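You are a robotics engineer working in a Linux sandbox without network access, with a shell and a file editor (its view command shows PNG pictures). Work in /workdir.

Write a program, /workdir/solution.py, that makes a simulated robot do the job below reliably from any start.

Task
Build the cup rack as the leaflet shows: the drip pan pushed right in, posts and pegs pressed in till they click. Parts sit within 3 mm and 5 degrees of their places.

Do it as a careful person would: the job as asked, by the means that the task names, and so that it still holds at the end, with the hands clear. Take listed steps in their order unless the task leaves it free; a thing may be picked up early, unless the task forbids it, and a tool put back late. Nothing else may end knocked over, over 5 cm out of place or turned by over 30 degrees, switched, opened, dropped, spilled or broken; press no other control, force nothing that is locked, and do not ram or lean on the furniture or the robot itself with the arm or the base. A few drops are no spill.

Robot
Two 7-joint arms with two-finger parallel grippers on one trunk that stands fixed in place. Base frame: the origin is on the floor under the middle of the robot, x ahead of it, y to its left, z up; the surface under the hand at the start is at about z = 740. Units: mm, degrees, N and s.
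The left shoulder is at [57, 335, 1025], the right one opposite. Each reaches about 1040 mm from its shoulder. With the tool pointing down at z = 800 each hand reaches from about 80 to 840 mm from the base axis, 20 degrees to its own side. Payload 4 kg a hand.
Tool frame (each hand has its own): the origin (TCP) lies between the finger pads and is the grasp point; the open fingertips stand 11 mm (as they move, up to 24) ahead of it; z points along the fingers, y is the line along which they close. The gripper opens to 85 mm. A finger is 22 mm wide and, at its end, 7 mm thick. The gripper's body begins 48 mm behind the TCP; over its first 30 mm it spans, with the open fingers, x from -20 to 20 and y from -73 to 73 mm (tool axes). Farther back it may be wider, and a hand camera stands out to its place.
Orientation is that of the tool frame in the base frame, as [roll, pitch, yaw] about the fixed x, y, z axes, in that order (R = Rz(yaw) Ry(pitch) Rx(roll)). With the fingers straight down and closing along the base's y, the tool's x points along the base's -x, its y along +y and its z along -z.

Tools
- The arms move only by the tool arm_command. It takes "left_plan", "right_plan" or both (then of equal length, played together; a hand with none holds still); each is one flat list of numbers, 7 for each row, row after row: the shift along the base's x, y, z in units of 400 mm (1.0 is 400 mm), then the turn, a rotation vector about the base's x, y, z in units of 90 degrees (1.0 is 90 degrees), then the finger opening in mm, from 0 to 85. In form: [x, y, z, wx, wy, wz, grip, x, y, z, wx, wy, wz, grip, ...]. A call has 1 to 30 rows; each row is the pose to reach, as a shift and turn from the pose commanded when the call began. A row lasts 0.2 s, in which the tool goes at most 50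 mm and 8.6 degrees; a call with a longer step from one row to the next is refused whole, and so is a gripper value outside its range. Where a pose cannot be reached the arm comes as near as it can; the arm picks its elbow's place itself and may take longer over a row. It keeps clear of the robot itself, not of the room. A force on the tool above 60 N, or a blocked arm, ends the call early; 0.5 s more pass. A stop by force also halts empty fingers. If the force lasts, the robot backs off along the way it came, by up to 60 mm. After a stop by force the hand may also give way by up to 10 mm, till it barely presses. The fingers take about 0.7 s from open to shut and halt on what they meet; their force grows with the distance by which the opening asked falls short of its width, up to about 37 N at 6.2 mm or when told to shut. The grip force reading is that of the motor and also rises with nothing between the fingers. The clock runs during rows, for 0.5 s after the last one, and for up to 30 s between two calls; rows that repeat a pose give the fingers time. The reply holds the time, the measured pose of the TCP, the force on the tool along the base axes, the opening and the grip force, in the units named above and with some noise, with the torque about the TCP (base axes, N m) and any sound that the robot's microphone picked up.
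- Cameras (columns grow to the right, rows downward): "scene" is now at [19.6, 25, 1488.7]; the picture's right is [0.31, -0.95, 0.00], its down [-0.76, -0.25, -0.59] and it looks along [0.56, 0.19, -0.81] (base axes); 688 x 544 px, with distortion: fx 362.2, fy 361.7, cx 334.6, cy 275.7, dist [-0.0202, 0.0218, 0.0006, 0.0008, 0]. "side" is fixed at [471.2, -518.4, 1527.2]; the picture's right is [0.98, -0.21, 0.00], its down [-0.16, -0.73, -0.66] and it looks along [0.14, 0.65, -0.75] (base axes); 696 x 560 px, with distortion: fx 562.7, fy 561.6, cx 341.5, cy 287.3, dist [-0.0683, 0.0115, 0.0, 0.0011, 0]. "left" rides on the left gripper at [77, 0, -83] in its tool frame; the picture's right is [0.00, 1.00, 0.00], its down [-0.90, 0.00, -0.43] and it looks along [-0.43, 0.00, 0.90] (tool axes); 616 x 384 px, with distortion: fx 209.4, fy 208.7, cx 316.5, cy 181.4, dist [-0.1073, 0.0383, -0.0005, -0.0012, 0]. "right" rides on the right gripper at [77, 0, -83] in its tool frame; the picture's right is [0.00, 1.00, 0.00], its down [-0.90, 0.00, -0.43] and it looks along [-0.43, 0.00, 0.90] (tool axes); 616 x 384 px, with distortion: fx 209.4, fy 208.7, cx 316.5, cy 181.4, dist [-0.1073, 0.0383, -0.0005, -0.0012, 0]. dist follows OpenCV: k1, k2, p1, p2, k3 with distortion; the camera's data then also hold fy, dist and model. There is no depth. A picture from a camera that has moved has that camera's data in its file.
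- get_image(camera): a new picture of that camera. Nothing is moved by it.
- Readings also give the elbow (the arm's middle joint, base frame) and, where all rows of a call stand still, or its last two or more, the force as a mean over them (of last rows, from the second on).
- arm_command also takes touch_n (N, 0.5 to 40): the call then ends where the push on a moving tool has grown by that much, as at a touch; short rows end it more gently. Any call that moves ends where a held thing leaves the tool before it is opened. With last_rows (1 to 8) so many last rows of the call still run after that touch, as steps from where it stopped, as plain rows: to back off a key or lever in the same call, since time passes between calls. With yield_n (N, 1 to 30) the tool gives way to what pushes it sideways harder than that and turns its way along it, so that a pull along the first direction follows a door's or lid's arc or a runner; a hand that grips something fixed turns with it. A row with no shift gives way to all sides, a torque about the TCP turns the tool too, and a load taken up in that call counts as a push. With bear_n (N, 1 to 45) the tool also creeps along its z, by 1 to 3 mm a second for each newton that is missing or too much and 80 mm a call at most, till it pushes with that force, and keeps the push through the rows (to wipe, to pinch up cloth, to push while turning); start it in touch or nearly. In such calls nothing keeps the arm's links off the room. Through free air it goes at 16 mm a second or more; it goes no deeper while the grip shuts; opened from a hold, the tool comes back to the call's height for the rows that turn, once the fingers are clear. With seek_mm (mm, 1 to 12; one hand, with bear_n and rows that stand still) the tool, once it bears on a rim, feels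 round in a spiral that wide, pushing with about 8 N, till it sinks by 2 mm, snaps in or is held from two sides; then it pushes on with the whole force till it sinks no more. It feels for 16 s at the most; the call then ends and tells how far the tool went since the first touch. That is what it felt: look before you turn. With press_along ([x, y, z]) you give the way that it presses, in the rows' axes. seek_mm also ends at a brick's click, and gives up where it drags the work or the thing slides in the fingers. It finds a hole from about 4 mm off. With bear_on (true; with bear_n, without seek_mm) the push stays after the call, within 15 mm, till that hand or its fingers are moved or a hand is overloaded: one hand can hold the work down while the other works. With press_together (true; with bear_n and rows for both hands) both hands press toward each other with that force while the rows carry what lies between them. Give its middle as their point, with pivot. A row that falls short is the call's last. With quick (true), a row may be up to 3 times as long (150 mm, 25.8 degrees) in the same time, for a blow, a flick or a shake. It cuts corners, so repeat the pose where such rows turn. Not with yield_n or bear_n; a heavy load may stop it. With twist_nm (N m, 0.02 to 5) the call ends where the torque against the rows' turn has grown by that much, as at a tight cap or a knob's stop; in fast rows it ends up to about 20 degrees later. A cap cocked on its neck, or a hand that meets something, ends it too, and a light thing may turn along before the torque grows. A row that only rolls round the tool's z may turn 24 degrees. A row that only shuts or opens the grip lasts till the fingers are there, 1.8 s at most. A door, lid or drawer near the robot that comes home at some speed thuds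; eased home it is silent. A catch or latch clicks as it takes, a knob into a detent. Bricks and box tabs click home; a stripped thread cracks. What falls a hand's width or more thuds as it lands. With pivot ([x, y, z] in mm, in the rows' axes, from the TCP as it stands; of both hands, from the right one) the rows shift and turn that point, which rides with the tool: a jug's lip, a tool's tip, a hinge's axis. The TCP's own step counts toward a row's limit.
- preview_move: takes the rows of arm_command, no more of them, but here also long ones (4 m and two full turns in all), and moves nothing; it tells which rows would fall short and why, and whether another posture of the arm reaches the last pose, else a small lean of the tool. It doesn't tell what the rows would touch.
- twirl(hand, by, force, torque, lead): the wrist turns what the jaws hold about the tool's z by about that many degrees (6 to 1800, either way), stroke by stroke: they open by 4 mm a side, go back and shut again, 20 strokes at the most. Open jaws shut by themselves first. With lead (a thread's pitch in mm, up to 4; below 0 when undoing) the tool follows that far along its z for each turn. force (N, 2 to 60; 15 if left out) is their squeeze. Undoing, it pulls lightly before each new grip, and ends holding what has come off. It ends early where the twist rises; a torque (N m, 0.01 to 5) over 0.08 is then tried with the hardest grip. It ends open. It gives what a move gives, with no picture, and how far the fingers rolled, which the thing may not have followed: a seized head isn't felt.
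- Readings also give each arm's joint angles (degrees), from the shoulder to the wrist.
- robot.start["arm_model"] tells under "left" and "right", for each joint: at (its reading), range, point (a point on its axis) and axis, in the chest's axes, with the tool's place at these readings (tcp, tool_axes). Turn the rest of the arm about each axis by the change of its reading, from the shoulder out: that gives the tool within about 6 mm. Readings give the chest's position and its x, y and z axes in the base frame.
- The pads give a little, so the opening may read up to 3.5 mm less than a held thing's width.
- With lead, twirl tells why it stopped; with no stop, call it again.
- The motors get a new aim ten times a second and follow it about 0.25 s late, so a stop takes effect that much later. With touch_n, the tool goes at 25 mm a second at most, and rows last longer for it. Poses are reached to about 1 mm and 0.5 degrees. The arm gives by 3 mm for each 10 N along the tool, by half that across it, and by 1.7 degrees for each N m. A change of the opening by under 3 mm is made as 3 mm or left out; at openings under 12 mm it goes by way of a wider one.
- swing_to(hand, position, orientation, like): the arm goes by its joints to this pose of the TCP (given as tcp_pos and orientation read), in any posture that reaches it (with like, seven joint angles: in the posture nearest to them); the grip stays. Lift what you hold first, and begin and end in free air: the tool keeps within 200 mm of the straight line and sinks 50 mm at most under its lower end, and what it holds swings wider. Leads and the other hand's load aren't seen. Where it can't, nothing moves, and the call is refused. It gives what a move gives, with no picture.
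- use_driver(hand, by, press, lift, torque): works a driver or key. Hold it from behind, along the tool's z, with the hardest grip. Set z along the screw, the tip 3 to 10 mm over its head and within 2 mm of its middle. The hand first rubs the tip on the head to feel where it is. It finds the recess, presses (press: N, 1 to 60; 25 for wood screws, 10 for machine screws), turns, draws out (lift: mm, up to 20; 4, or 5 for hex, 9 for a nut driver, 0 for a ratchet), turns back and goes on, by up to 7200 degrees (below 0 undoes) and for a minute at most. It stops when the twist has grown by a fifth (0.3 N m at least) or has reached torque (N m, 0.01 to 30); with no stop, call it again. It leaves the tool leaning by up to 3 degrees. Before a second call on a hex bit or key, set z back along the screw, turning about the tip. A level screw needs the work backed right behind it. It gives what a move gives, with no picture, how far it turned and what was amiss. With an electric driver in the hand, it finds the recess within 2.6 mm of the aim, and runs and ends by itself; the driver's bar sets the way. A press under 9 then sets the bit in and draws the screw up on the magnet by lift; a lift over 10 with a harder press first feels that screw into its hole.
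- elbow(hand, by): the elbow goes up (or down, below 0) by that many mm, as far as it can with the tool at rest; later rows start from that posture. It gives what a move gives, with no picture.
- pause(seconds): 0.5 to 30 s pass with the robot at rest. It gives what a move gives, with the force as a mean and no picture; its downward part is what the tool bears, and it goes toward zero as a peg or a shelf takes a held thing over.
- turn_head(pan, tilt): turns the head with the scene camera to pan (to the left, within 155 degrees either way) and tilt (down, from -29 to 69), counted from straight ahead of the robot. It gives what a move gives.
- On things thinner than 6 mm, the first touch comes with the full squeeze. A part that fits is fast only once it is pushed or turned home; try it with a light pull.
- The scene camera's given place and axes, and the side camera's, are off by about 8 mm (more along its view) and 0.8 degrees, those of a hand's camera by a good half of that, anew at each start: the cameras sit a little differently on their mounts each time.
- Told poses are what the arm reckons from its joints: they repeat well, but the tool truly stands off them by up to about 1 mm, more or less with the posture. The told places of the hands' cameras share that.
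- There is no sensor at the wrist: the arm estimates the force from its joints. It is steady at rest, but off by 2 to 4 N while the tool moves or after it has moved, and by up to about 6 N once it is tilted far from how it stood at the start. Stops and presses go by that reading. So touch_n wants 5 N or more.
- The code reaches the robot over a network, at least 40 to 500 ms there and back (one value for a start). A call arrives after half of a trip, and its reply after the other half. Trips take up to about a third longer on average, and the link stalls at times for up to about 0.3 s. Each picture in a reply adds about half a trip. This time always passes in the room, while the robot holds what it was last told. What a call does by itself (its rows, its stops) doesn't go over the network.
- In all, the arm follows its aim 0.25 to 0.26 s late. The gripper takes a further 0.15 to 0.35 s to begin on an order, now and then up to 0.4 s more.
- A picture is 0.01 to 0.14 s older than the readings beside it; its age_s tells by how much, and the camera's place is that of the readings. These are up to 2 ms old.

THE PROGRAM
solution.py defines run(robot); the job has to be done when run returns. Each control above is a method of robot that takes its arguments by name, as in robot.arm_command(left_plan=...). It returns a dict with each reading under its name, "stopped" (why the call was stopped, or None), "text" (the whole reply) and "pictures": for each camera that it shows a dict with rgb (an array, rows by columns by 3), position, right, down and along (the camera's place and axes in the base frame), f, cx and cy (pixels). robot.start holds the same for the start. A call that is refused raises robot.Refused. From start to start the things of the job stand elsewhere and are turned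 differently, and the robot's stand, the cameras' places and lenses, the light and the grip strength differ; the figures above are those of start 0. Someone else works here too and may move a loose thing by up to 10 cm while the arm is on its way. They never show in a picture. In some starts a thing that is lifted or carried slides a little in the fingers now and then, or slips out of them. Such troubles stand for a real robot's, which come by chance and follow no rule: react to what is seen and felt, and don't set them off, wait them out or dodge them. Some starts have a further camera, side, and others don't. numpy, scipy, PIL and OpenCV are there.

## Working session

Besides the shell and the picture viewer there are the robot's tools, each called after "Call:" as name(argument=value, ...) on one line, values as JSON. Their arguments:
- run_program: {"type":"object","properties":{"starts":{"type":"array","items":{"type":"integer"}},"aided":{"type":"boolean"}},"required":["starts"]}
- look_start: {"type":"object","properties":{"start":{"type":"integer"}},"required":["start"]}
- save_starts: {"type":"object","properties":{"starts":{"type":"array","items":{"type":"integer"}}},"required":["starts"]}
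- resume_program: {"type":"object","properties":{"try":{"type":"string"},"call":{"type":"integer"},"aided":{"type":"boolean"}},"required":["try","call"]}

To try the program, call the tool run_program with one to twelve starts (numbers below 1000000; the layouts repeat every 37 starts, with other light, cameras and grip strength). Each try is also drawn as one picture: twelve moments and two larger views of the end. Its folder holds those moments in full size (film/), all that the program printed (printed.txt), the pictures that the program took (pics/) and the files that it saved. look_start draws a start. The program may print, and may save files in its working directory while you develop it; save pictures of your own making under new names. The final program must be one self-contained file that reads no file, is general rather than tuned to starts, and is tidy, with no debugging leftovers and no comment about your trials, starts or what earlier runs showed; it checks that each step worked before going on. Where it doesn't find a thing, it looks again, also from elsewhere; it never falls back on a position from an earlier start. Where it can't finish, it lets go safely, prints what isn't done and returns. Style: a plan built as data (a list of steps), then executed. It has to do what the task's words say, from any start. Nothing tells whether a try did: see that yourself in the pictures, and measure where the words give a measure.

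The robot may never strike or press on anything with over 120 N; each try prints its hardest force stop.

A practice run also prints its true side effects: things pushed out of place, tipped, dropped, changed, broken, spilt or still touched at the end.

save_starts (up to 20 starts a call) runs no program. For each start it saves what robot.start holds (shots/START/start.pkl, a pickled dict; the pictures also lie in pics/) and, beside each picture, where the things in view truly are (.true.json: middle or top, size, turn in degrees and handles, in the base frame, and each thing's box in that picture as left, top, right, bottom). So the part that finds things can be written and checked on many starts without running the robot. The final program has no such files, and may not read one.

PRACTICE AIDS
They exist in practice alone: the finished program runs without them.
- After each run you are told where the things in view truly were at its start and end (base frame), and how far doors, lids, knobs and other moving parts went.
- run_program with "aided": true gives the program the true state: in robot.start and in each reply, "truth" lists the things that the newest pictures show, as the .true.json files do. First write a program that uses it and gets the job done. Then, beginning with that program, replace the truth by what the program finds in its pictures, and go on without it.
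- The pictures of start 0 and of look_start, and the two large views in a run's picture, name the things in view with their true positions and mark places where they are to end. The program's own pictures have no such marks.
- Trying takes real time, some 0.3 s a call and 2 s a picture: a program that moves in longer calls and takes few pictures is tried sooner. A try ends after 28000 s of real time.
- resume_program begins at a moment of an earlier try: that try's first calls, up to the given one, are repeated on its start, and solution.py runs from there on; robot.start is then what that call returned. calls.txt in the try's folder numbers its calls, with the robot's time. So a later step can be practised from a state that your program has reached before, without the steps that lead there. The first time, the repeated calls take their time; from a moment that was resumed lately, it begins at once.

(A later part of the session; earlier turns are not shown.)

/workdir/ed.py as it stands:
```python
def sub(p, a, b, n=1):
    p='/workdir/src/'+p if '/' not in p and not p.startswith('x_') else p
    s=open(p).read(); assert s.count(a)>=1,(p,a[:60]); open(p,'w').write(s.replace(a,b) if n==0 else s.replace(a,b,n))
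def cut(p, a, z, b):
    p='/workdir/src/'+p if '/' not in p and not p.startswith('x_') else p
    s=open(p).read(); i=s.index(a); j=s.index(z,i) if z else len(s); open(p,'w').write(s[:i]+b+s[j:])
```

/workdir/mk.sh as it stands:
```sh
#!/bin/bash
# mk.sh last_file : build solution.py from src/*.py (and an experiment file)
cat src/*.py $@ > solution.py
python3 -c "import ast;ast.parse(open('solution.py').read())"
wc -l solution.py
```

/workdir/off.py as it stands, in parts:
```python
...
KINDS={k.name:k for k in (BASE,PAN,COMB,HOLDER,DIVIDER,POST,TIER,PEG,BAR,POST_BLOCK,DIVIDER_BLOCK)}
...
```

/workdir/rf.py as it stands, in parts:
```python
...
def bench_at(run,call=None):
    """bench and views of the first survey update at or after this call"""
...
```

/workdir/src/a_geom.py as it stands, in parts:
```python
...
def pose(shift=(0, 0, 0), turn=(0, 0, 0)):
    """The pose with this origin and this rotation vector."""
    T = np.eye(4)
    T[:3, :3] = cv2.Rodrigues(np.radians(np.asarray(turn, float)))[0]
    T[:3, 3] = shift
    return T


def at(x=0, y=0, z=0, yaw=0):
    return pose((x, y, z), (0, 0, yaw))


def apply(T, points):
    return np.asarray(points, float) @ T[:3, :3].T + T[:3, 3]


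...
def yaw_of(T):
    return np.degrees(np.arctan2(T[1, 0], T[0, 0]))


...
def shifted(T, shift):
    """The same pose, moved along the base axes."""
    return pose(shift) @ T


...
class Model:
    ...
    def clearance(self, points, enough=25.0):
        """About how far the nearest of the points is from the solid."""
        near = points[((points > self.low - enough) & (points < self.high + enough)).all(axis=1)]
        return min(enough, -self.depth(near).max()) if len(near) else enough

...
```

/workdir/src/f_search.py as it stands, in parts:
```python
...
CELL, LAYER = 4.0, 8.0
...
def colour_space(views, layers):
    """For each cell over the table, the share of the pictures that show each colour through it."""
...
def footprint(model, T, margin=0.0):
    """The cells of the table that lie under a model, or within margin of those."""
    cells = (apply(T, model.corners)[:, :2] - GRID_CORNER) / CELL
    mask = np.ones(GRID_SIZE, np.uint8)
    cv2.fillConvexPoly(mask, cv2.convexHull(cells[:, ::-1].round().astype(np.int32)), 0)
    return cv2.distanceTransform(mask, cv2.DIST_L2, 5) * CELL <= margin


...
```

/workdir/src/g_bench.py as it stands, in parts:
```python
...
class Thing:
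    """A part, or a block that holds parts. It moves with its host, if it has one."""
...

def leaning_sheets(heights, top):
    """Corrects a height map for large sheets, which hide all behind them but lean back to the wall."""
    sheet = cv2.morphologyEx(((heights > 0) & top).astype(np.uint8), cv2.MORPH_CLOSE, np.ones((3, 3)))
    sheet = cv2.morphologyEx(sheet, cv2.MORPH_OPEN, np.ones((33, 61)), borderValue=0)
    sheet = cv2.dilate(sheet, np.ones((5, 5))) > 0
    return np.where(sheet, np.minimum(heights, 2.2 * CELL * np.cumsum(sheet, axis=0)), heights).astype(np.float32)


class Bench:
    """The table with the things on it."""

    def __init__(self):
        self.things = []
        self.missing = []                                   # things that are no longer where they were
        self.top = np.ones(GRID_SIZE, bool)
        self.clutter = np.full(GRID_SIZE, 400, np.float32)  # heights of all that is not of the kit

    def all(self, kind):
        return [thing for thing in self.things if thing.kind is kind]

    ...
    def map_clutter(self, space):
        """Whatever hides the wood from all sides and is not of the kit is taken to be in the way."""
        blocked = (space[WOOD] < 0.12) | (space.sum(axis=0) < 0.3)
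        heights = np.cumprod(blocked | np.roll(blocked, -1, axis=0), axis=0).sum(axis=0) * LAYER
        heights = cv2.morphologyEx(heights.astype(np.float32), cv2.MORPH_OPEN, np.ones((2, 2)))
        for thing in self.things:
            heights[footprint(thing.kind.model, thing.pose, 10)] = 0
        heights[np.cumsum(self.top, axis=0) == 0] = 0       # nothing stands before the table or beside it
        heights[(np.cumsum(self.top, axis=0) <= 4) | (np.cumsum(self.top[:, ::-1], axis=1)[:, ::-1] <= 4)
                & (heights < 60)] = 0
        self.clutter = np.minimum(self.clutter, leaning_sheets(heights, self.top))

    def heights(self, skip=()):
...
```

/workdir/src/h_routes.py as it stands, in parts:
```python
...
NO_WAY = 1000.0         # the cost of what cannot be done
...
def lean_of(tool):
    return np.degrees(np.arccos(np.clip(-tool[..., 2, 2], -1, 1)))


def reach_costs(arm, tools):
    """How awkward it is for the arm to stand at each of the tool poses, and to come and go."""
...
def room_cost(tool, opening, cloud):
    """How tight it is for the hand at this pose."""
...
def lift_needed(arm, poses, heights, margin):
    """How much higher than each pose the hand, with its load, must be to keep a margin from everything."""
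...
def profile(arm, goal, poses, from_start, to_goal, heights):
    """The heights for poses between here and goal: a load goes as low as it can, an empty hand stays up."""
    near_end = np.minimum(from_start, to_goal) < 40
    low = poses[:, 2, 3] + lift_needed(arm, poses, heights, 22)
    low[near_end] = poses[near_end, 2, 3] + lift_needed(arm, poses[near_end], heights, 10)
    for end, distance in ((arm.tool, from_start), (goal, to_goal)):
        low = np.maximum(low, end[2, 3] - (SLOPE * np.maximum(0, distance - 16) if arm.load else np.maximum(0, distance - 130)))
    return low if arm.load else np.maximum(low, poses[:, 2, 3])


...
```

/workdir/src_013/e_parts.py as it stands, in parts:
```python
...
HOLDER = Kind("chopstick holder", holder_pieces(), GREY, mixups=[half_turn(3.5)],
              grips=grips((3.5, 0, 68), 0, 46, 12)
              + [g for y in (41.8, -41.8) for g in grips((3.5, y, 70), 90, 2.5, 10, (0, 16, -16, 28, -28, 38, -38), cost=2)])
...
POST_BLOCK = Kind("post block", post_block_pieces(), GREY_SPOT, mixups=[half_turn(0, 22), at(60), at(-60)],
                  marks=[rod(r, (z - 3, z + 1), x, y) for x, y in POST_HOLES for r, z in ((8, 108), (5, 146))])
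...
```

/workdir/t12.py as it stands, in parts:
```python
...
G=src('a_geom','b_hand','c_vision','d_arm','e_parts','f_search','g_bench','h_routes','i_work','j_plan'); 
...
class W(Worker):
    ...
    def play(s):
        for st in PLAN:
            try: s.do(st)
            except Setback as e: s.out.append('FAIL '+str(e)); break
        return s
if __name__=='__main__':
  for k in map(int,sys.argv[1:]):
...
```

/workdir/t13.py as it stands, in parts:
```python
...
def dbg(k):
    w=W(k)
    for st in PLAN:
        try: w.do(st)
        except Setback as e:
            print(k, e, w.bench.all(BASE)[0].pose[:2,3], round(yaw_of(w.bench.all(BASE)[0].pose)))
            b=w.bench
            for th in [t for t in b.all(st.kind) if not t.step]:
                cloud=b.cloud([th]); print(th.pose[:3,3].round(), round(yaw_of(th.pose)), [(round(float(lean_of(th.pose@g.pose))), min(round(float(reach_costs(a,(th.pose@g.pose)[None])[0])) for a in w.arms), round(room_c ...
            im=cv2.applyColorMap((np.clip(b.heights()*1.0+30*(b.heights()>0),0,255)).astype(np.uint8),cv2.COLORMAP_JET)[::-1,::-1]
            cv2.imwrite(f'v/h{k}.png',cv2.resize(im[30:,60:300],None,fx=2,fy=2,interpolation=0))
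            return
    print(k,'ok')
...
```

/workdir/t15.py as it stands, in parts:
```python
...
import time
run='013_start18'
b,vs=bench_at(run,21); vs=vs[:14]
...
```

View /workdir/v/a.png

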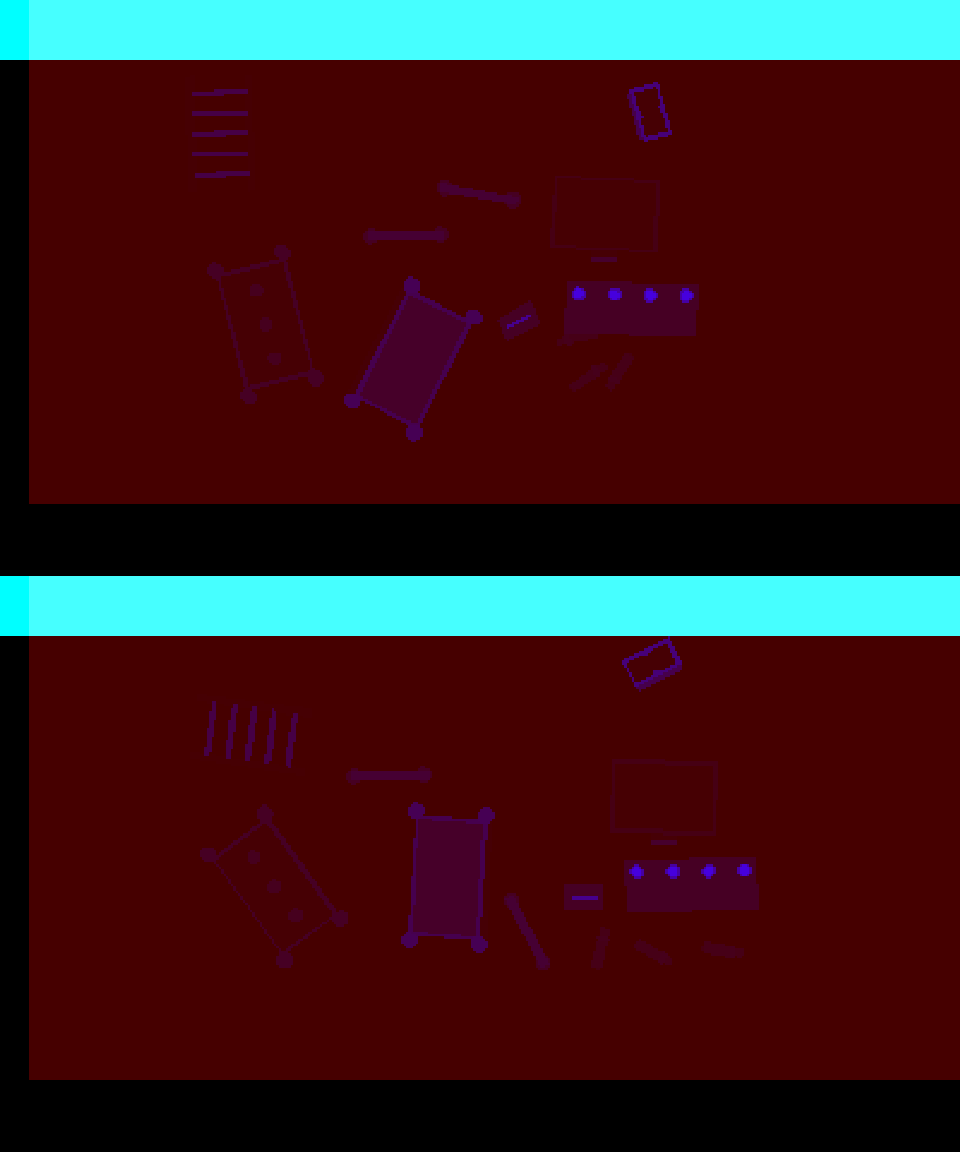

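```bash
cd /workdir && cat > t18.py <<'E'
from t12 import *
import rf
def real_bench(run,call=0):
    rb,vs=rf.bench_at(run,call); b=Bench(); b.top,b.clutter=rb.top,rb.clutter
    b.things=[Thing(off.KINDS[t.kind.name],t.pose) for t in rb.things]
    for t,u in zip(b.things,rb.things): t.host=b.things[rb.things.index(u.host)] if u.host else None
    return b,vs
if __name__=='__main__':
  run=sys.argv[1]; k=int(run.split('start')[1])%37; kind=G[sys.argv[2]]
  w=W(k); b,vs=real_bench(run,int(sys.argv[3]) if len(sys.argv)>3 else 0)
  if run=='013_start18': b.things.append(Thing(HOLDER,at(930,-208,740,27))); b.clutter[footprint(HOLDER.model,at(930,-208,740,27),14)]=0
  for th in b.all(kind):
    cloud=b.cloud([th]); print(th.pose[:3,3].round(),round(yaw_of(th.pose)),'gap',[round(t.kind.model.clearance(apply(inv(t.pose)@th.pose,kind.model.skin)),1) for t in b.all(POST_BLOCK)])
    rows=[]
    for arm in w.arms:
        tools=np.array([th.pose@g.pose for g in kind.grips]); rc=reach_costs(arm,tools)
        for g,T,r in zip(kind.grips,tools,rc):
            if r<NO_WAY: rows.append((round(r+room_cost(T,g.opening,cloud)+g.cost),round(r),arm.name,g.pose[:3,3].round().tolist(),round(lean_of(T))))
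    for r in sorted(rows)[:3]: print('  ',r)
  h=b.heights(); im=np.dstack([np.clip(h*1.5,0,255),np.clip(b.clutter*1.5,0,255),b.top*70]).astype(np.uint8)
  cv2.imwrite(f'v/h{k}.png',cv2.resize(im[::-1,::-1],None,fx=2.4,fy=2.4,interpolation=0))
E
python3 t18.py 013_start6 PEG & python3 t18.py 013_start18 HOLDER > /tmp/a.txt; wait; cat /tmp/a.txt; python3 -c "
import cv2,numpy as np
cv2.imwrite('v/a.png',np.vstack([cv2.imread('v/h6.png'),cv2.imread('v/h18.png')]))"
```

```text
[ 429. -144.  750.] -19 gap [25.0]
   (4, 0, 'left', [18.0, 0.0, 43.0], 0)
   (4, 0, 'right', [18.0, 0.0, 43.0], 0)
   (4, 0, 'right', [18.0, 0.0, 43.0], 0)
[ 476. -122.  750.] 142 gap [25.0]
   (0, 0, 'left', [18.0, 0.0, 43.0], 0)
   (0, 0, 'right', [18.0, 0.0, 43.0], 0)
   (0, 0, 'right', [18.0, 0.0, 43.0], 0)
[ 514. -116.  750.] 88 gap [np.float64(0.4)]
   (21, 0, 'left', [12.0, -7.0, 31.0], 0)
   (22, 1, 'right', [12.0, -7.0, 31.0], 0)
   (1000, 0, 'left', [18.0, 0.0, 43.0], 0)
[ 930. -208.  740.] 27 gap [25.0]
   (131, 19, 'right', [-5.0, 42.0, 87.0], 28)
   (202, 19, 'right', [-5.0, 42.0, 87.0], 28)
```

View /workdir/v/a.png

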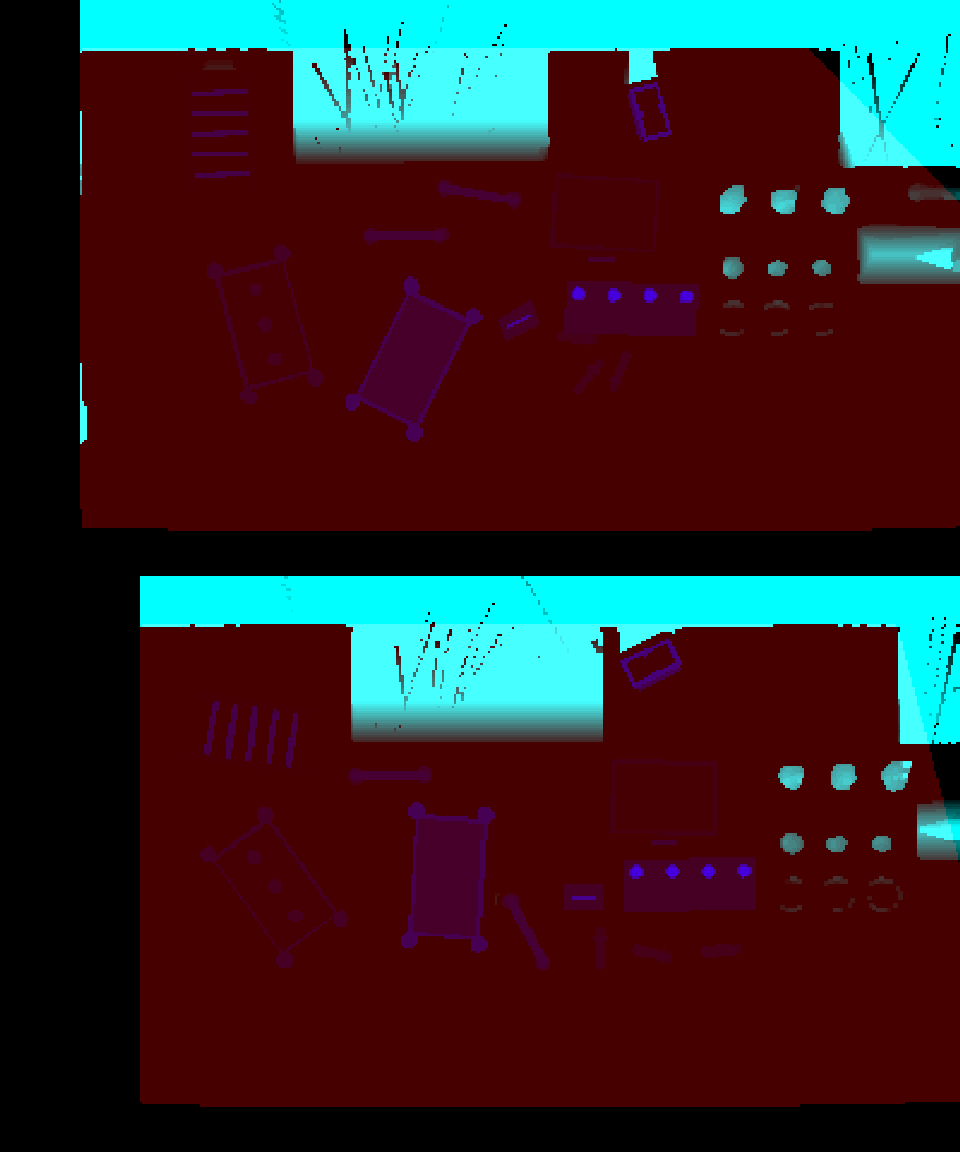

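```bash
cd /workdir && python3 - <<'E'
from ed import *
cut('g_bench.py','def leaning_sheets','class Bench','''def sheets(cells):
    """Those of the cells that belong to something as large as a leaflet."""
    cells = cv2.morphologyEx(cells.astype(np.uint8), cv2.MORPH_CLOSE, np.ones((3, 3)))
    cells = cv2.morphologyEx(cells, cv2.MORPH_OPEN, np.ones((33, 61)), borderValue=0)
    return cv2.dilate(cells, np.ones((5, 5))) > 0


''')
sub('g_bench.py','''        self.clutter = np.minimum(self.clutter, leaning_sheets(heights, self.top))
''','''        sheet = sheets((heights > 0) & self.top)            # these hide all behind them, but lean back
        heights[sheet] = np.minimum(heights, 2.2 * CELL * np.cumsum(sheet, axis=0))[sheet]
        by_wall = self.top & ~sheet & (np.cumsum(self.top[::-1], axis=0)[::-1] < 30)
        for thing in self.things:                           # nor can the wood be seen between a part and the wall
            for behind in np.arange(0, thing.kind.model.high[2], 15):
                heights[by_wall & footprint(thing.kind.model, shifted(thing.pose, (behind, 0, 0)), 14)] = 0
        self.clutter = np.minimum(self.clutter, heights)
''')
E
cat > t19.py <<'E'
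from t18 import *
run='013_start18'; w=W(18); b,vs=real_bench(run,0)
for v in vs: v.colours=None
b.things.append(Thing(HOLDER,at(930,-208,740,27))); b.map_clutter(colour_space(vs[:14],36)); w.bench=b
G['note']=lambda *a: print(*[np.round(x,1) if not isinstance(x,str) and x is not None else x for x in a]) if a[0] in ('leg',) else None
print(w.play().out)
h=b.heights(); im=np.dstack([np.clip(h*1.5,0,255),np.clip(b.clutter*1.5,0,255),b.top*70]).astype(np.uint8)
cv2.imwrite(f'v/a.png',cv2.resize(im[::-1,::-1],None,fx=2.4,fy=2.4,interpolation=0))
E
python3 t19.py | grep -E "chop|\['"
```

```text
leg chopstick holder 623.9 right [-5.3 41.8 86.6] 28.0 0
['base:r16>', 'pan:r0>', 'pan:l16/16(7)', 'comb:l32/32(8)', 'hold:r28/28(624)', 'divi:r16/16(5)', 'post:r16/16(1)', 'post:r0/0(0)', 'post:r16/16(1)', 'post:r0/0(0)', 'tier:l16/16(1)', 'peg:l45>', 'peg:r0/0(0)', 'peg:r45>', 'peg:r0/0(0)', 'peg:l32>', 'peg:r0/0(0)', 'bar:l16/16(1)', 'bar:l0/0(0)']
```

```bash
cd /workdir && python3 - <<'E'
from ed import *
cut('h_routes.py','    near_end = np.minimum','    for end, distance in','''    low, margins = poses[:, 2, 3].copy(), np.array([2, 8, 14, 22])[np.digitize(np.minimum(from_start, to_goal), (14, 32, 56))]
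    for margin in set(margins):
        low[margins == margin] += lift_needed(arm, poses[margins == margin], heights, margin)
''')
E
python3 t19.py | grep -E "chop|\['"
```

```text
leg chopstick holder 143.9 right [-5.3 41.8 86.6] 28.0 0
['base:r16>', 'pan:r0>', 'pan:l16/16(7)', 'comb:l32/32(8)', 'hold:r28/28(144)', 'divi:r16/16(5)', 'post:r16/16(1)', 'post:r0/0(0)', 'post:r16/16(1)', 'post:r0/0(0)', 'tier:l16/16(1)', 'peg:l45>', 'peg:r0/0(0)', 'peg:r45>', 'peg:r0/0(0)', 'peg:l32>', 'peg:r0/0(0)', 'bar:l16/16(1)', 'bar:l0/0(0)']
```

```bash
cd /workdir && ./mk.sh x_dev.py
```

```text
1992 solution.py
```

Call:
run_program(starts=[0,6,14,20,29,36], aided=true)

```text
start 0: the program ran to its end; ended at 0 s after 0 calls; force stops 0; side effects: none; picture: runs/014_start0/film.png
truly, at the start (base frame, mm): cup rack base middle [553.0, 250.0, 768.0], turned -135.0 degrees; drip pan middle [724.0, -65.0, 755.0], turned -90.0 degrees; saucer comb middle [807.0, 556.0, 763.0], turned 22.0 degrees; chopstick holder middle [775.0, -207.0, 780.0], turned 83.0 degrees; divider middle [488.0, 34.0, 789.0], turned -97.0 degrees; upper tier middle [572.0, 607.0, 752.0], turned 85.0 degrees; carrying bar middle [718.0, 361.0, 757.0], turned 178.0 degrees; carrying bar middle [746.0, 188.0, 757.0], turned 5.0 degrees; rack post middle [599.0, -38.0, 816.0], turned 93.0 degrees; rack post middle [602.0, -98.0, 816.0], turned 93.0 degrees; rack post middle [605.0, -158.0, 816.0], turned 93.0 degrees; rack post middle [609.0, -218.0, 816.0], turned 93.0 degrees; cup peg middle [479.0, -68.0, 748.0], turned 54.0 degrees; cup peg middle [451.0, -114.0, 748.0], turned 139.0 degrees; cup peg middle [473.0, -195.0, 748.0], turned -166.0 degrees; post block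 middle [582.0, -129.0, 752.0], turned -87.0 degrees
truly, at the end (base frame, mm): cup rack base middle [553.0, 250.0, 768.0], turned -135.0 degrees; drip pan middle [724.0, -65.0, 755.0], turned -90.0 degrees; saucer comb middle [807.0, 556.0, 763.0], turned 22.0 degrees; chopstick holder middle [775.0, -207.0, 780.0], turned 83.0 degrees; divider middle [488.0, 34.0, 789.0], turned -97.0 degrees; upper tier middle [572.0, 607.0, 752.0], turned 85.0 degrees; carrying bar middle [718.0, 361.0, 757.0], turned 178.0 degrees; carrying bar middle [746.0, 188.0, 757.0], turned 5.0 degrees; rack post middle [599.0, -38.0, 816.0], turned 93.0 degrees; rack post middle [602.0, -98.0, 816.0], turned 93.0 degrees; rack post middle [605.0, -158.0, 816.0], turned 93.0 degrees; rack post middle [609.0, -218.0, 816.0], turned 93.0 degrees; cup peg middle [479.0, -68.0, 748.0], turned 54.0 degrees; cup peg middle [451.0, -114.0, 748.0], turned 139.0 degrees; cup peg middle [473.0, -195.0, 748.0], turned -166.0 degrees; post block middle [582.0, -129.0, 752.0], turned -87.0 degrees
Traceback (most recent call last):
  File "solution.py", line 1934, in run
    try: _run(robot)
         ~~~~^^^^^^^
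  File "solution.py", line 1888, in run
    worker.survey()
    ~~~~~~~~~~~~~^^
  File "solution.py", line 1484, in survey
    follow(paths)
    ~~~~~~^^^^^^^
  File "solution.py", line 588, in follow
    reply = robot.arm_command(**{a.name + "_plan": a.rows(p[done:end]) for a, p in paths.items()}, **options)
  File "solution.py", line 1916, in g
    try: rep = f(**kw)
               ^
UnboundLocalError: cannot access local variable 'f' where it is not associated with a value

start 6: the program ran to its end; ended at 0 s after 0 calls; force stops 0; side effects: none; picture: runs/014_start6/film.png
truly, at the start (base frame, mm): cup rack base middle [480.0, 190.0, 768.0], turned 153.0 degrees; drip pan middle [712.0, -130.0, 755.0], turned -93.0 degrees; saucer comb middle [856.0, 511.0, 763.0], turned -179.0 degrees; chopstick holder middle [891.0, -203.0, 780.0], turned -75.0 degrees; divider middle [543.0, 14.0, 789.0], turned -61.0 degrees; upper tier middle [538.0, 436.0, 752.0], turned -165.0 degrees; carrying bar middle [686.0, 202.0, 757.0], turned -179.0 degrees; carrying bar middle [755.0, 81.0, 757.0], turned 170.0 degrees; rack post middle [589.0, -85.0, 816.0], turned 89.0 degrees; rack post middle [588.0, -145.0, 816.0], turned 89.0 degrees; rack post middle [586.0, -205.0, 816.0], turned 89.0 degrees; rack post middle [585.0, -265.0, 816.0], turned 89.0 degrees; cup peg middle [516.0, -83.0, 748.0], turned 13.0 degrees; cup peg middle [450.0, -102.0, 748.0], turned -143.0 degrees; cup peg middle [459.0, -154.0, 748.0], turned 56.0 degrees; post block middle [565.0, -174.0, 752.0], turned -91.0 degrees
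truly, at the end (base frame, mm): cup rack base middle [480.0, 190.0, 768.0], turned 153.0 degrees; drip pan middle [712.0, -130.0, 755.0], turned -93.0 degrees; saucer comb middle [856.0, 511.0, 763.0], turned -179.0 degrees; chopstick holder middle [891.0, -203.0, 780.0], turned -75.0 degrees; divider middle [543.0, 14.0, 789.0], turned -61.0 degrees; upper tier middle [538.0, 436.0, 752.0], turned -165.0 degrees; carrying bar middle [686.0, 202.0, 757.0], turned -179.0 degrees; carrying bar middle [755.0, 81.0, 757.0], turned 170.0 degrees; rack post middle [589.0, -85.0, 816.0], turned 89.0 degrees; rack post middle [588.0, -145.0, 816.0], turned 89.0 degrees; rack post middle [586.0, -205.0, 816.0], turned 89.0 degrees; rack post middle [585.0, -265.0, 816.0], turned 89.0 degrees; cup peg middle [516.0, -83.0, 748.0], turned 13.0 degrees; cup peg middle [450.0, -102.0, 748.0], turned -143.0 degrees; cup peg middle [459.0, -154.0, 748.0], turned 56.0 degrees; post block middle [565.0, -174.0, 752.0], turned -91.0 degrees
Traceback (most recent call last):
  File "solution.py", line 1934, in run
    try: _run(robot)
         ~~~~^^^^^^^
  File "solution.py", line 1888, in run
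    worker.survey()
    ~~~~~~~~~~~~~^^
  File "solution.py", line 1484, in survey
    follow(paths)
    ~~~~~~^^^^^^^
  File "solution.py", line 588, in follow
    reply = robot.arm_command(**{a.name + "_plan": a.rows(p[done:end]) for a, p in paths.items()}, **options)
  File "solution.py", line 1916, in g
    try: rep = f(**kw)
               ^
UnboundLocalError: cannot access local variable 'f' where it is not associated with a value

start 14: the program ran to its end; ended at 0 s after 0 calls; force stops 0; side effects: none; picture: runs/014_start14/film.png
truly, at the start (base frame, mm): cup rack base middle [714.0, 255.0, 768.0], turned -97.0 degrees; drip pan middle [790.0, -93.0, 755.0], turned 1.0 degrees; saucer comb middle [848.0, 587.0, 763.0], turned 2.0 degrees; chopstick holder middle [744.0, -218.0, 780.0], turned -92.0 degrees; divider middle [600.0, 82.0, 789.0], turned -89.0 degrees; upper tier middle [591.0, 555.0, 752.0], turned -34.0 degrees; carrying bar middle [466.0, 269.0, 757.0], turned -65.0 degrees; carrying bar middle [727.0, 37.0, 757.0], turned 85.0 degrees; rack post middle [611.0, -63.0, 816.0], turned 58.0 degrees; rack post middle [580.0, -114.0, 816.0], turned 58.0 degrees; rack post middle [548.0, -165.0, 816.0], turned 58.0 degrees; rack post middle [517.0, -216.0, 816.0], turned 58.0 degrees; cup peg middle [525.0, 0.0, 748.0], turned 58.0 degrees; cup peg middle [493.0, -102.0, 748.0], turned 169.0 degrees; cup peg middle [465.0, -138.0, 748.0], turned 157.0 degrees; post block middle [545.0, -128.0, 752.0], turned -122.0 degrees
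truly, at the end (base frame, mm): cup rack base middle [714.0, 255.0, 768.0], turned -97.0 degrees; drip pan middle [790.0, -93.0, 755.0], turned 1.0 degrees; saucer comb middle [848.0, 587.0, 763.0], turned 2.0 degrees; chopstick holder middle [744.0, -218.0, 780.0], turned -92.0 degrees; divider middle [600.0, 82.0, 789.0], turned -89.0 degrees; upper tier middle [591.0, 555.0, 752.0], turned -34.0 degrees; carrying bar middle [466.0, 269.0, 757.0], turned -65.0 degrees; carrying bar middle [727.0, 37.0, 757.0], turned 85.0 degrees; rack post middle [611.0, -63.0, 816.0], turned 58.0 degrees; rack post middle [580.0, -114.0, 816.0], turned 58.0 degrees; rack post middle [548.0, -165.0, 816.0], turned 58.0 degrees; rack post middle [517.0, -216.0, 816.0], turned 58.0 degrees; cup peg middle [525.0, 0.0, 748.0], turned 58.0 degrees; cup peg middle [493.0, -102.0, 748.0], turned 169.0 degrees; cup peg middle [465.0, -138.0, 748.0], turned 157.0 degrees; post block middle [545.0, -128.0, 752.0], turned -122.0 degrees
Traceback (most recent call last):
  File "solution.py", line 1934, in run
    try: _run(robot)
         ~~~~^^^^^^^
  File "solution.py", line 1888, in run
    worker.survey()
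    ~~~~~~~~~~~~~^^
  File "solution.py", line 1484, in survey
    follow(paths)
    ~~~~~~^^^^^^^
  File "solution.py", line 588, in follow
    reply = robot.arm_command(**{a.name + "_plan": a.rows(p[done:end]) for a, p in paths.items()}, **options)
  File "solution.py", line 1916, in g
    try: rep = f(**kw)
               ^
UnboundLocalError: cannot access local variable 'f' where it is not associated with a value

start 20: the program ran to its end; ended at 0 s after 0 calls; force stops 0; side effects: none; picture: runs/014_start20/film.png
truly, at the start (base frame, mm): cup rack base middle [533.0, 282.0, 768.0], turned -94.0 degrees; drip pan middle [749.0, -76.0, 755.0], turned 8.0 degrees; saucer comb middle [870.0, 566.0, 763.0], turned 180.0 degrees; chopstick holder middle [834.0, -235.0, 780.0], turned -76.0 degrees; divider middle [652.0, 150.0, 789.0], turned -94.0 degrees; upper tier middle [569.0, 555.0, 752.0], turned -3.0 degrees; carrying bar middle [742.0, 434.0, 757.0], turned 178.0 degrees; carrying bar middle [711.0, 266.0, 757.0], turned -151.0 degrees; rack post middle [616.0, -24.0, 816.0], turned 83.0 degrees; rack post middle [608.0, -83.0, 816.0], turned 83.0 degrees; rack post middle [601.0, -143.0, 816.0], turned 83.0 degrees; rack post middle [593.0, -202.0, 816.0], turned 83.0 degrees; cup peg middle [465.0, -69.0, 748.0], turned 148.0 degrees; cup peg middle [473.0, -124.0, 748.0], turned -130.0 degrees; cup peg middle [464.0, -207.0, 748.0], turned -54.0 degrees; post block middle [583.0, -110.0, 752.0], turned -97.0 degrees
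truly, at the end (base frame, mm): cup rack base middle [533.0, 282.0, 768.0], turned -94.0 degrees; drip pan middle [749.0, -76.0, 755.0], turned 8.0 degrees; saucer comb middle [870.0, 566.0, 763.0], turned 180.0 degrees; chopstick holder middle [834.0, -235.0, 780.0], turned -76.0 degrees; divider middle [652.0, 150.0, 789.0], turned -94.0 degrees; upper tier middle [569.0, 555.0, 752.0], turned -3.0 degrees; carrying bar middle [742.0, 434.0, 757.0], turned 178.0 degrees; carrying bar middle [711.0, 266.0, 757.0], turned -151.0 degrees; rack post middle [616.0, -24.0, 816.0], turned 83.0 degrees; rack post middle [608.0, -83.0, 816.0], turned 83.0 degrees; rack post middle [601.0, -143.0, 816.0], turned 83.0 degrees; rack post middle [593.0, -202.0, 816.0], turned 83.0 degrees; cup peg middle [465.0, -69.0, 748.0], turned 148.0 degrees; cup peg middle [473.0, -124.0, 748.0], turned -130.0 degrees; cup peg middle [464.0, -207.0, 748.0], turned -54.0 degrees; post block middle [583.0, -110.0, 752.0], turned -97.0 degrees
Traceback (most recent call last):
  File "solution.py", line 1934, in run
    try: _run(robot)
         ~~~~^^^^^^^
  File "solution.py", line 1888, in run
    worker.survey()
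    ~~~~~~~~~~~~~^^
  File "solution.py", line 1484, in survey
    follow(paths)
    ~~~~~~^^^^^^^
  File "solution.py", line 588, in follow
    reply = robot.arm_command(**{a.name + "_plan": a.rows(p[done:end]) for a, p in paths.items()}, **options)
  File "solution.py", line 1916, in g
    try: rep = f(**kw)
               ^
UnboundLocalError: cannot access local variable 'f' where it is not associated with a value

start 29: the program ran to its end; ended at 0 s after 0 calls; force stops 0; side effects: none; picture: runs/014_start29/film.png
truly, at the start (base frame, mm): cup rack base middle [474.0, 268.0, 768.0], turned -7.0 degrees; drip pan middle [750.0, -53.0, 755.0], turned -87.0 degrees; saucer comb middle [771.0, 489.0, 763.0], turned -89.0 degrees; chopstick holder middle [785.0, -219.0, 780.0], turned -96.0 degrees; divider middle [562.0, 98.0, 789.0], turned -107.0 degrees; upper tier middle [588.0, 591.0, 752.0], turned 73.0 degrees; carrying bar middle [687.0, 231.0, 757.0], turned 80.0 degrees; carrying bar middle [695.0, 124.0, 757.0], turned -39.0 degrees; rack post middle [641.0, 0.0, 816.0], turned 90.0 degrees; rack post middle [641.0, -60.0, 816.0], turned 90.0 degrees; rack post middle [641.0, -120.0, 816.0], turned 90.0 degrees; rack post middle [641.0, -180.0, 816.0], turned 90.0 degrees; cup peg middle [509.0, -27.0, 748.0], turned -155.0 degrees; cup peg middle [557.0, -80.0, 748.0], turned 142.0 degrees; cup peg middle [488.0, -111.0, 748.0], turned -151.0 degrees; slotted block middle [562.0, 98.0, 752.0], turned -107.0 degrees
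truly, at the end (base frame, mm): cup rack base middle [474.0, 268.0, 768.0], turned -7.0 degrees; drip pan middle [750.0, -53.0, 755.0], turned -87.0 degrees; saucer comb middle [771.0, 489.0, 763.0], turned -89.0 degrees; chopstick holder middle [785.0, -219.0, 780.0], turned -96.0 degrees; divider middle [562.0, 98.0, 789.0], turned -107.0 degrees; upper tier middle [588.0, 591.0, 752.0], turned 73.0 degrees; carrying bar middle [687.0, 231.0, 757.0], turned 80.0 degrees; carrying bar middle [695.0, 124.0, 757.0], turned -39.0 degrees; rack post middle [641.0, 0.0, 816.0], turned 90.0 degrees; rack post middle [641.0, -60.0, 816.0], turned 90.0 degrees; rack post middle [641.0, -120.0, 816.0], turned 90.0 degrees; rack post middle [641.0, -180.0, 816.0], turned 90.0 degrees; cup peg middle [509.0, -27.0, 748.0], turned -155.0 degrees; cup peg middle [557.0, -80.0, 748.0], turned 142.0 degrees; cup peg middle [488.0, -111.0, 748.0], turned -151.0 degrees; slotted block middle [562.0, 98.0, 752.0], turned -107.0 degrees
Traceback (most recent call last):
  File "solution.py", line 1934, in run
    try: _run(robot)
         ~~~~^^^^^^^
  File "solution.py", line 1888, in run
    worker.survey()
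    ~~~~~~~~~~~~~^^
  File "solution.py", line 1484, in survey
    follow(paths)
    ~~~~~~^^^^^^^
  File "solution.py", line 588, in follow
    reply = robot.arm_command(**{a.name + "_plan": a.rows(p[done:end]) for a, p in paths.items()}, **options)
  File "solution.py", line 1916, in g
    try: rep = f(**kw)
               ^
UnboundLocalError: cannot access local variable 'f' where it is not associated with a value

start 36: the program ran to its end; ended at 0 s after 0 calls; force stops 0; side effects: none; picture: runs/014_start36/film.png
truly, at the start (base frame, mm): cup rack base middle [624.0, 283.0, 768.0], turned -89.0 degrees; drip pan middle [838.0, -38.0, 755.0], turned -180.0 degrees; saucer comb middle [745.0, 674.0, 763.0], turned 81.0 degrees; chopstick holder middle [731.0, -175.0, 780.0], turned -89.0 degrees; divider middle [488.0, 172.0, 789.0], turned -83.0 degrees; upper tier middle [464.0, 583.0, 752.0], turned 67.0 degrees; carrying bar middle [749.0, 436.0, 757.0], turned 10.0 degrees; carrying bar middle [454.0, 350.0, 757.0], turned 130.0 degrees; rack post middle [623.0, 33.0, 816.0], turned 88.0 degrees; rack post middle [620.0, -27.0, 816.0], turned 88.0 degrees; rack post middle [618.0, -87.0, 816.0], turned 88.0 degrees; rack post middle [616.0, -147.0, 816.0], turned 88.0 degrees; cup peg middle [509.0, 29.0, 748.0], turned -163.0 degrees; cup peg middle [521.0, -52.0, 748.0], turned 113.0 degrees; cup peg middle [537.0, -120.0, 748.0], turned -151.0 degrees; water filter base middle [614.0, -635.0, 764.0], turned -90.0 degrees
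truly, at the end (base frame, mm): cup rack base middle [624.0, 283.0, 768.0], turned -89.0 degrees; drip pan middle [838.0, -38.0, 755.0], turned -180.0 degrees; saucer comb middle [745.0, 674.0, 763.0], turned 81.0 degrees; chopstick holder middle [731.0, -175.0, 780.0], turned -89.0 degrees; divider middle [488.0, 172.0, 789.0], turned -83.0 degrees; upper tier middle [464.0, 583.0, 752.0], turned 67.0 degrees; carrying bar middle [749.0, 436.0, 757.0], turned 10.0 degrees; carrying bar middle [454.0, 350.0, 757.0], turned 130.0 degrees; rack post middle [623.0, 33.0, 816.0], turned 88.0 degrees; rack post middle [620.0, -27.0, 816.0], turned 88.0 degrees; rack post middle [618.0, -87.0, 816.0], turned 88.0 degrees; rack post middle [616.0, -147.0, 816.0], turned 88.0 degrees; cup peg middle [509.0, 29.0, 748.0], turned -163.0 degrees; cup peg middle [521.0, -52.0, 748.0], turned 113.0 degrees; cup peg middle [537.0, -120.0, 748.0], turned -151.0 degrees; water filter base middle [614.0, -635.0, 764.0], turned -90.0 degrees
Traceback (most recent call last):
  File "solution.py", line 1934, in run
    try: _run(robot)
         ~~~~^^^^^^^
  File "solution.py", line 1888, in run
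    worker.survey()
    ~~~~~~~~~~~~~^^
  File "solution.py", line 1484, in survey
    follow(paths)
    ~~~~~~^^^^^^^
  File "solution.py", line 588, in follow
    reply = robot.arm_command(**{a.name + "_plan": a.rows(p[done:end]) for a, p in paths.items()}, **options)
  File "solution.py", line 1916, in g
    try: rep = f(**kw)
               ^
UnboundLocalError: cannot access local variable 'f' where it is not associated with a value
```

```bash
cd /workdir && cat x_dev.py && cat mk.sh && wc -l src/*.py && cat x_drop.py
```

```text
import time as _time
_T0 = _time.time()
_ROBOT = [None]
def _fmt(v):
    if isinstance(v, (float, np.floating)): return f"{v:.2f}"
    if isinstance(v, np.ndarray): return "[" + " ".join(f"{x:.1f}" for x in v.ravel()) + "]"
    if isinstance(v, tuple): return "(" + " ".join(_fmt(x) for x in v) + ")"
    return str(v)
class _Spy:
    def __init__(s, r): s._r = r; s.n = 0; s.t = 0; s.Refused = r.Refused; s.start = r.start
    def __getattr__(s, k):
        f = getattr(s._r, k)
        def g(**kw):
            try: rep = f(**kw)
            except s.Refused as e:
                s.n += 1; note("REFUSED", k, str(e)[:300]); raise
            s.n += 1; s.t = rep.get("time", s.t)
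            if "truth" in rep and k == "get_image":
                s.truth = rep["truth"]
                with open("truth.pkl", "ab") as f: _pickle.dump((s.n, s.truth), f)
            odd = {q: v for q, v in rep.items() if q not in s._r.start and q not in ("pictures", "text", "stopped", "taken", "truth") and not any(w in q for w in ("mean force", "joints allow", "stopped in", "stops so far"))}
            if k == "elbow": odd = None
            if rep.get("stopped") or odd: note("  !", str(rep.get("stopped")).replace("the force on the tool changed by as much as was asked; the commanded pose now lies on the row's line, as far along as the tool got", "touch")[:300], str(odd)[:500] if odd else "")
            return rep
        return g
def note(*a):
    r = _ROBOT[0]
    with open("log.txt", "a") as f: print(f"#{r.n} {r.t:.0f}s", *[_fmt(v) for v in a], file=f)
_run = run
def run(robot):
    _ROBOT[0] = robot = _Spy(robot)
    try: _run(robot)
    except Exception:
        import traceback; note(traceback.format_exc()); print(traceback.format_exc()[-600:])
    note("end", _time.time() - _T0)


import pickle as _pickle
_PICS = [0]
_look = Arm.look
def _look2(self):
    v = _look(self); v.number = _PICS[0]; _PICS[0] += 1
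    return v
Arm.look = _look2
_NAMES = {id(k.model): n for n, k in list(globals().items()) if isinstance(k, Kind)}
_fit = Fit.__init__
_FITS = [0]
def _fit2(self, members, views, frame, spread, reaches=(5, 3, 2, 2), others=(), **kw):
    _fit(self, members, views, frame, spread, reaches, others, **kw)
    if len(views) <= 2 and views and views[-1].number == _PICS[0] - 1 and _PICS[0] > 14:
        nm = lambda L: [(_NAMES.get(id(m)), T) for m, T in L]
        with open("fits.pkl", "ab") as f:
            _pickle.dump(dict(call=_ROBOT[0].n, members=nm(members), others=nm(others), frame=frame, spread=spread, reaches=reaches, motion=self.motion, score=self.score,
                              views=[(v.number, v.camera, v.tool, v.opening, nm(getattr(v, "load", []))) for v in views]), f)
Fit.__init__ = _fit2

_TRUE = {"cup rack base": BASE, "drip pan": PAN, "saucer comb": COMB, "chopstick holder": HOLDER, "divider": DIVIDER, "rack post": POST,
         "upper tier": TIER, "cup peg": PEG, "carrying bar": BAR}
def _truths(kind):
    tr = getattr(_ROBOT[0], "truth", None) or []
    tr = tr["things"] if isinstance(tr, dict) else tr
    return [t for t in tr if _TRUE.get(t["name"]) is kind and "centre" in t]
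def _miss(thing):
    ts = _truths(thing.kind)
    if not ts: return ""
    m = thing.kind.model.middle * ([1, 0, 1] if thing.kind in (BASE, PAN) else 1)
    c = apply(thing.pose, m); t = min(ts, key=lambda t: norm(c - t["centre"]))
    return f"true-est {_fmt(np.array(t['centre']) - c)} tilt {t['tilt']}/{np.degrees(np.arccos(np.clip(thing.pose[2,2],-1,1))):.1f}" + ("" if len(thing.kind.twins) > 2 else f" yaw {wrap(2*(t['yaw']-yaw_of(thing.pose)))/2:.1f}")
_cl = Worker.check_load
def _cl2(self, arm, view):
    try: _cl(self, arm, view)
    finally:
        m = _miss(arm.load)
        if m: note("     ", m)
Worker.check_load = _cl2
_do = Worker.do
def _do2(self, step):
    _do(self, step)
    me = [t for t in self.bench.things if t.step is step][0]
    if _truths(me.kind): note("   DONE", me.kind.name, _miss(me), "| host", me.host and _miss(me.host))
    else: note("   DONE", me.kind.name)
Worker.do = _do2

_upd = Bench.update
def _upd2(self, views):
    _upd(self, views)
    with open(f"bench{_ROBOT[0].n}.pkl", "wb") as f:
        _pickle.dump(([(t.kind.name, t.pose, self.things.index(t.host) if t.host in self.things else None) for t in self.things], self.top, self.clutter,
                      [(v.number, v.arm.name, v.camera, v.tool, v.opening, v.arm.wood) for v in views]), f)
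Bench.update = _upd2
#!/bin/bash
# mk.sh last_file : build solution.py from src/*.py (and an experiment file)
cat src/*.py $@ > solution.py
python3 -c "import ast;ast.parse(open('solution.py').read())"
wc -l solution.py
  203 src/a_geom.py
   41 src/b_hand.py
  169 src/c_vision.py
  181 src/d_arm.py
  185 src/e_parts.py
  174 src/f_search.py
  238 src/g_bench.py
  249 src/h_routes.py
  410 src/i_work.py
   51 src/j_plan.py
 1901 total

# development only: lets go of loads on purpose
_follow = follow
_DROP = dict(rng=None, n=0, last=None)
def follow(paths, **options):
    arm, poses = next(iter(paths.items()))
    if _DROP["rng"] is None: _DROP["rng"] = np.random.default_rng(int(abs(arm.robot.start["left_tcp_pos"][0] * 10 + arm.robot.start["right_tcp_pos"][1] * 1000)) + SEED)
    rng = _DROP["rng"]
    if len(paths) == 1 and arm.load and not options and len(poses) > 1 and arm.grip == 0 and not arm.load.host and _DROP["n"] < MOST:
        if rng.random() < RATE.get(arm.load.kind, 0.1) * len(poses) / 28 / (1 + 3 * (_DROP["last"] is arm.load.kind)):
            k = rng.integers(1, len(poses) + 1)
            _follow({arm: poses[:k]})
            arm.grip = min(85, arm.opening + 14); _follow({arm: [arm.tool] * 2}); arm.grip = 0; _follow({arm: [arm.tool]})
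            arm.slipped = True; arm.reply["stopped"] = "injected"; _DROP["n"] += 1; _DROP["last"] = arm.load.kind
            return False
    return _follow(paths, **options)
SEED, MOST, TRIES = 0, 6, 3
RATE = {BASE: .1, PAN: .15, COMB: .3, HOLDER: .35, DIVIDER: .4, POST: .2, TIER: .4, PEG: .2, BAR: .4}
```

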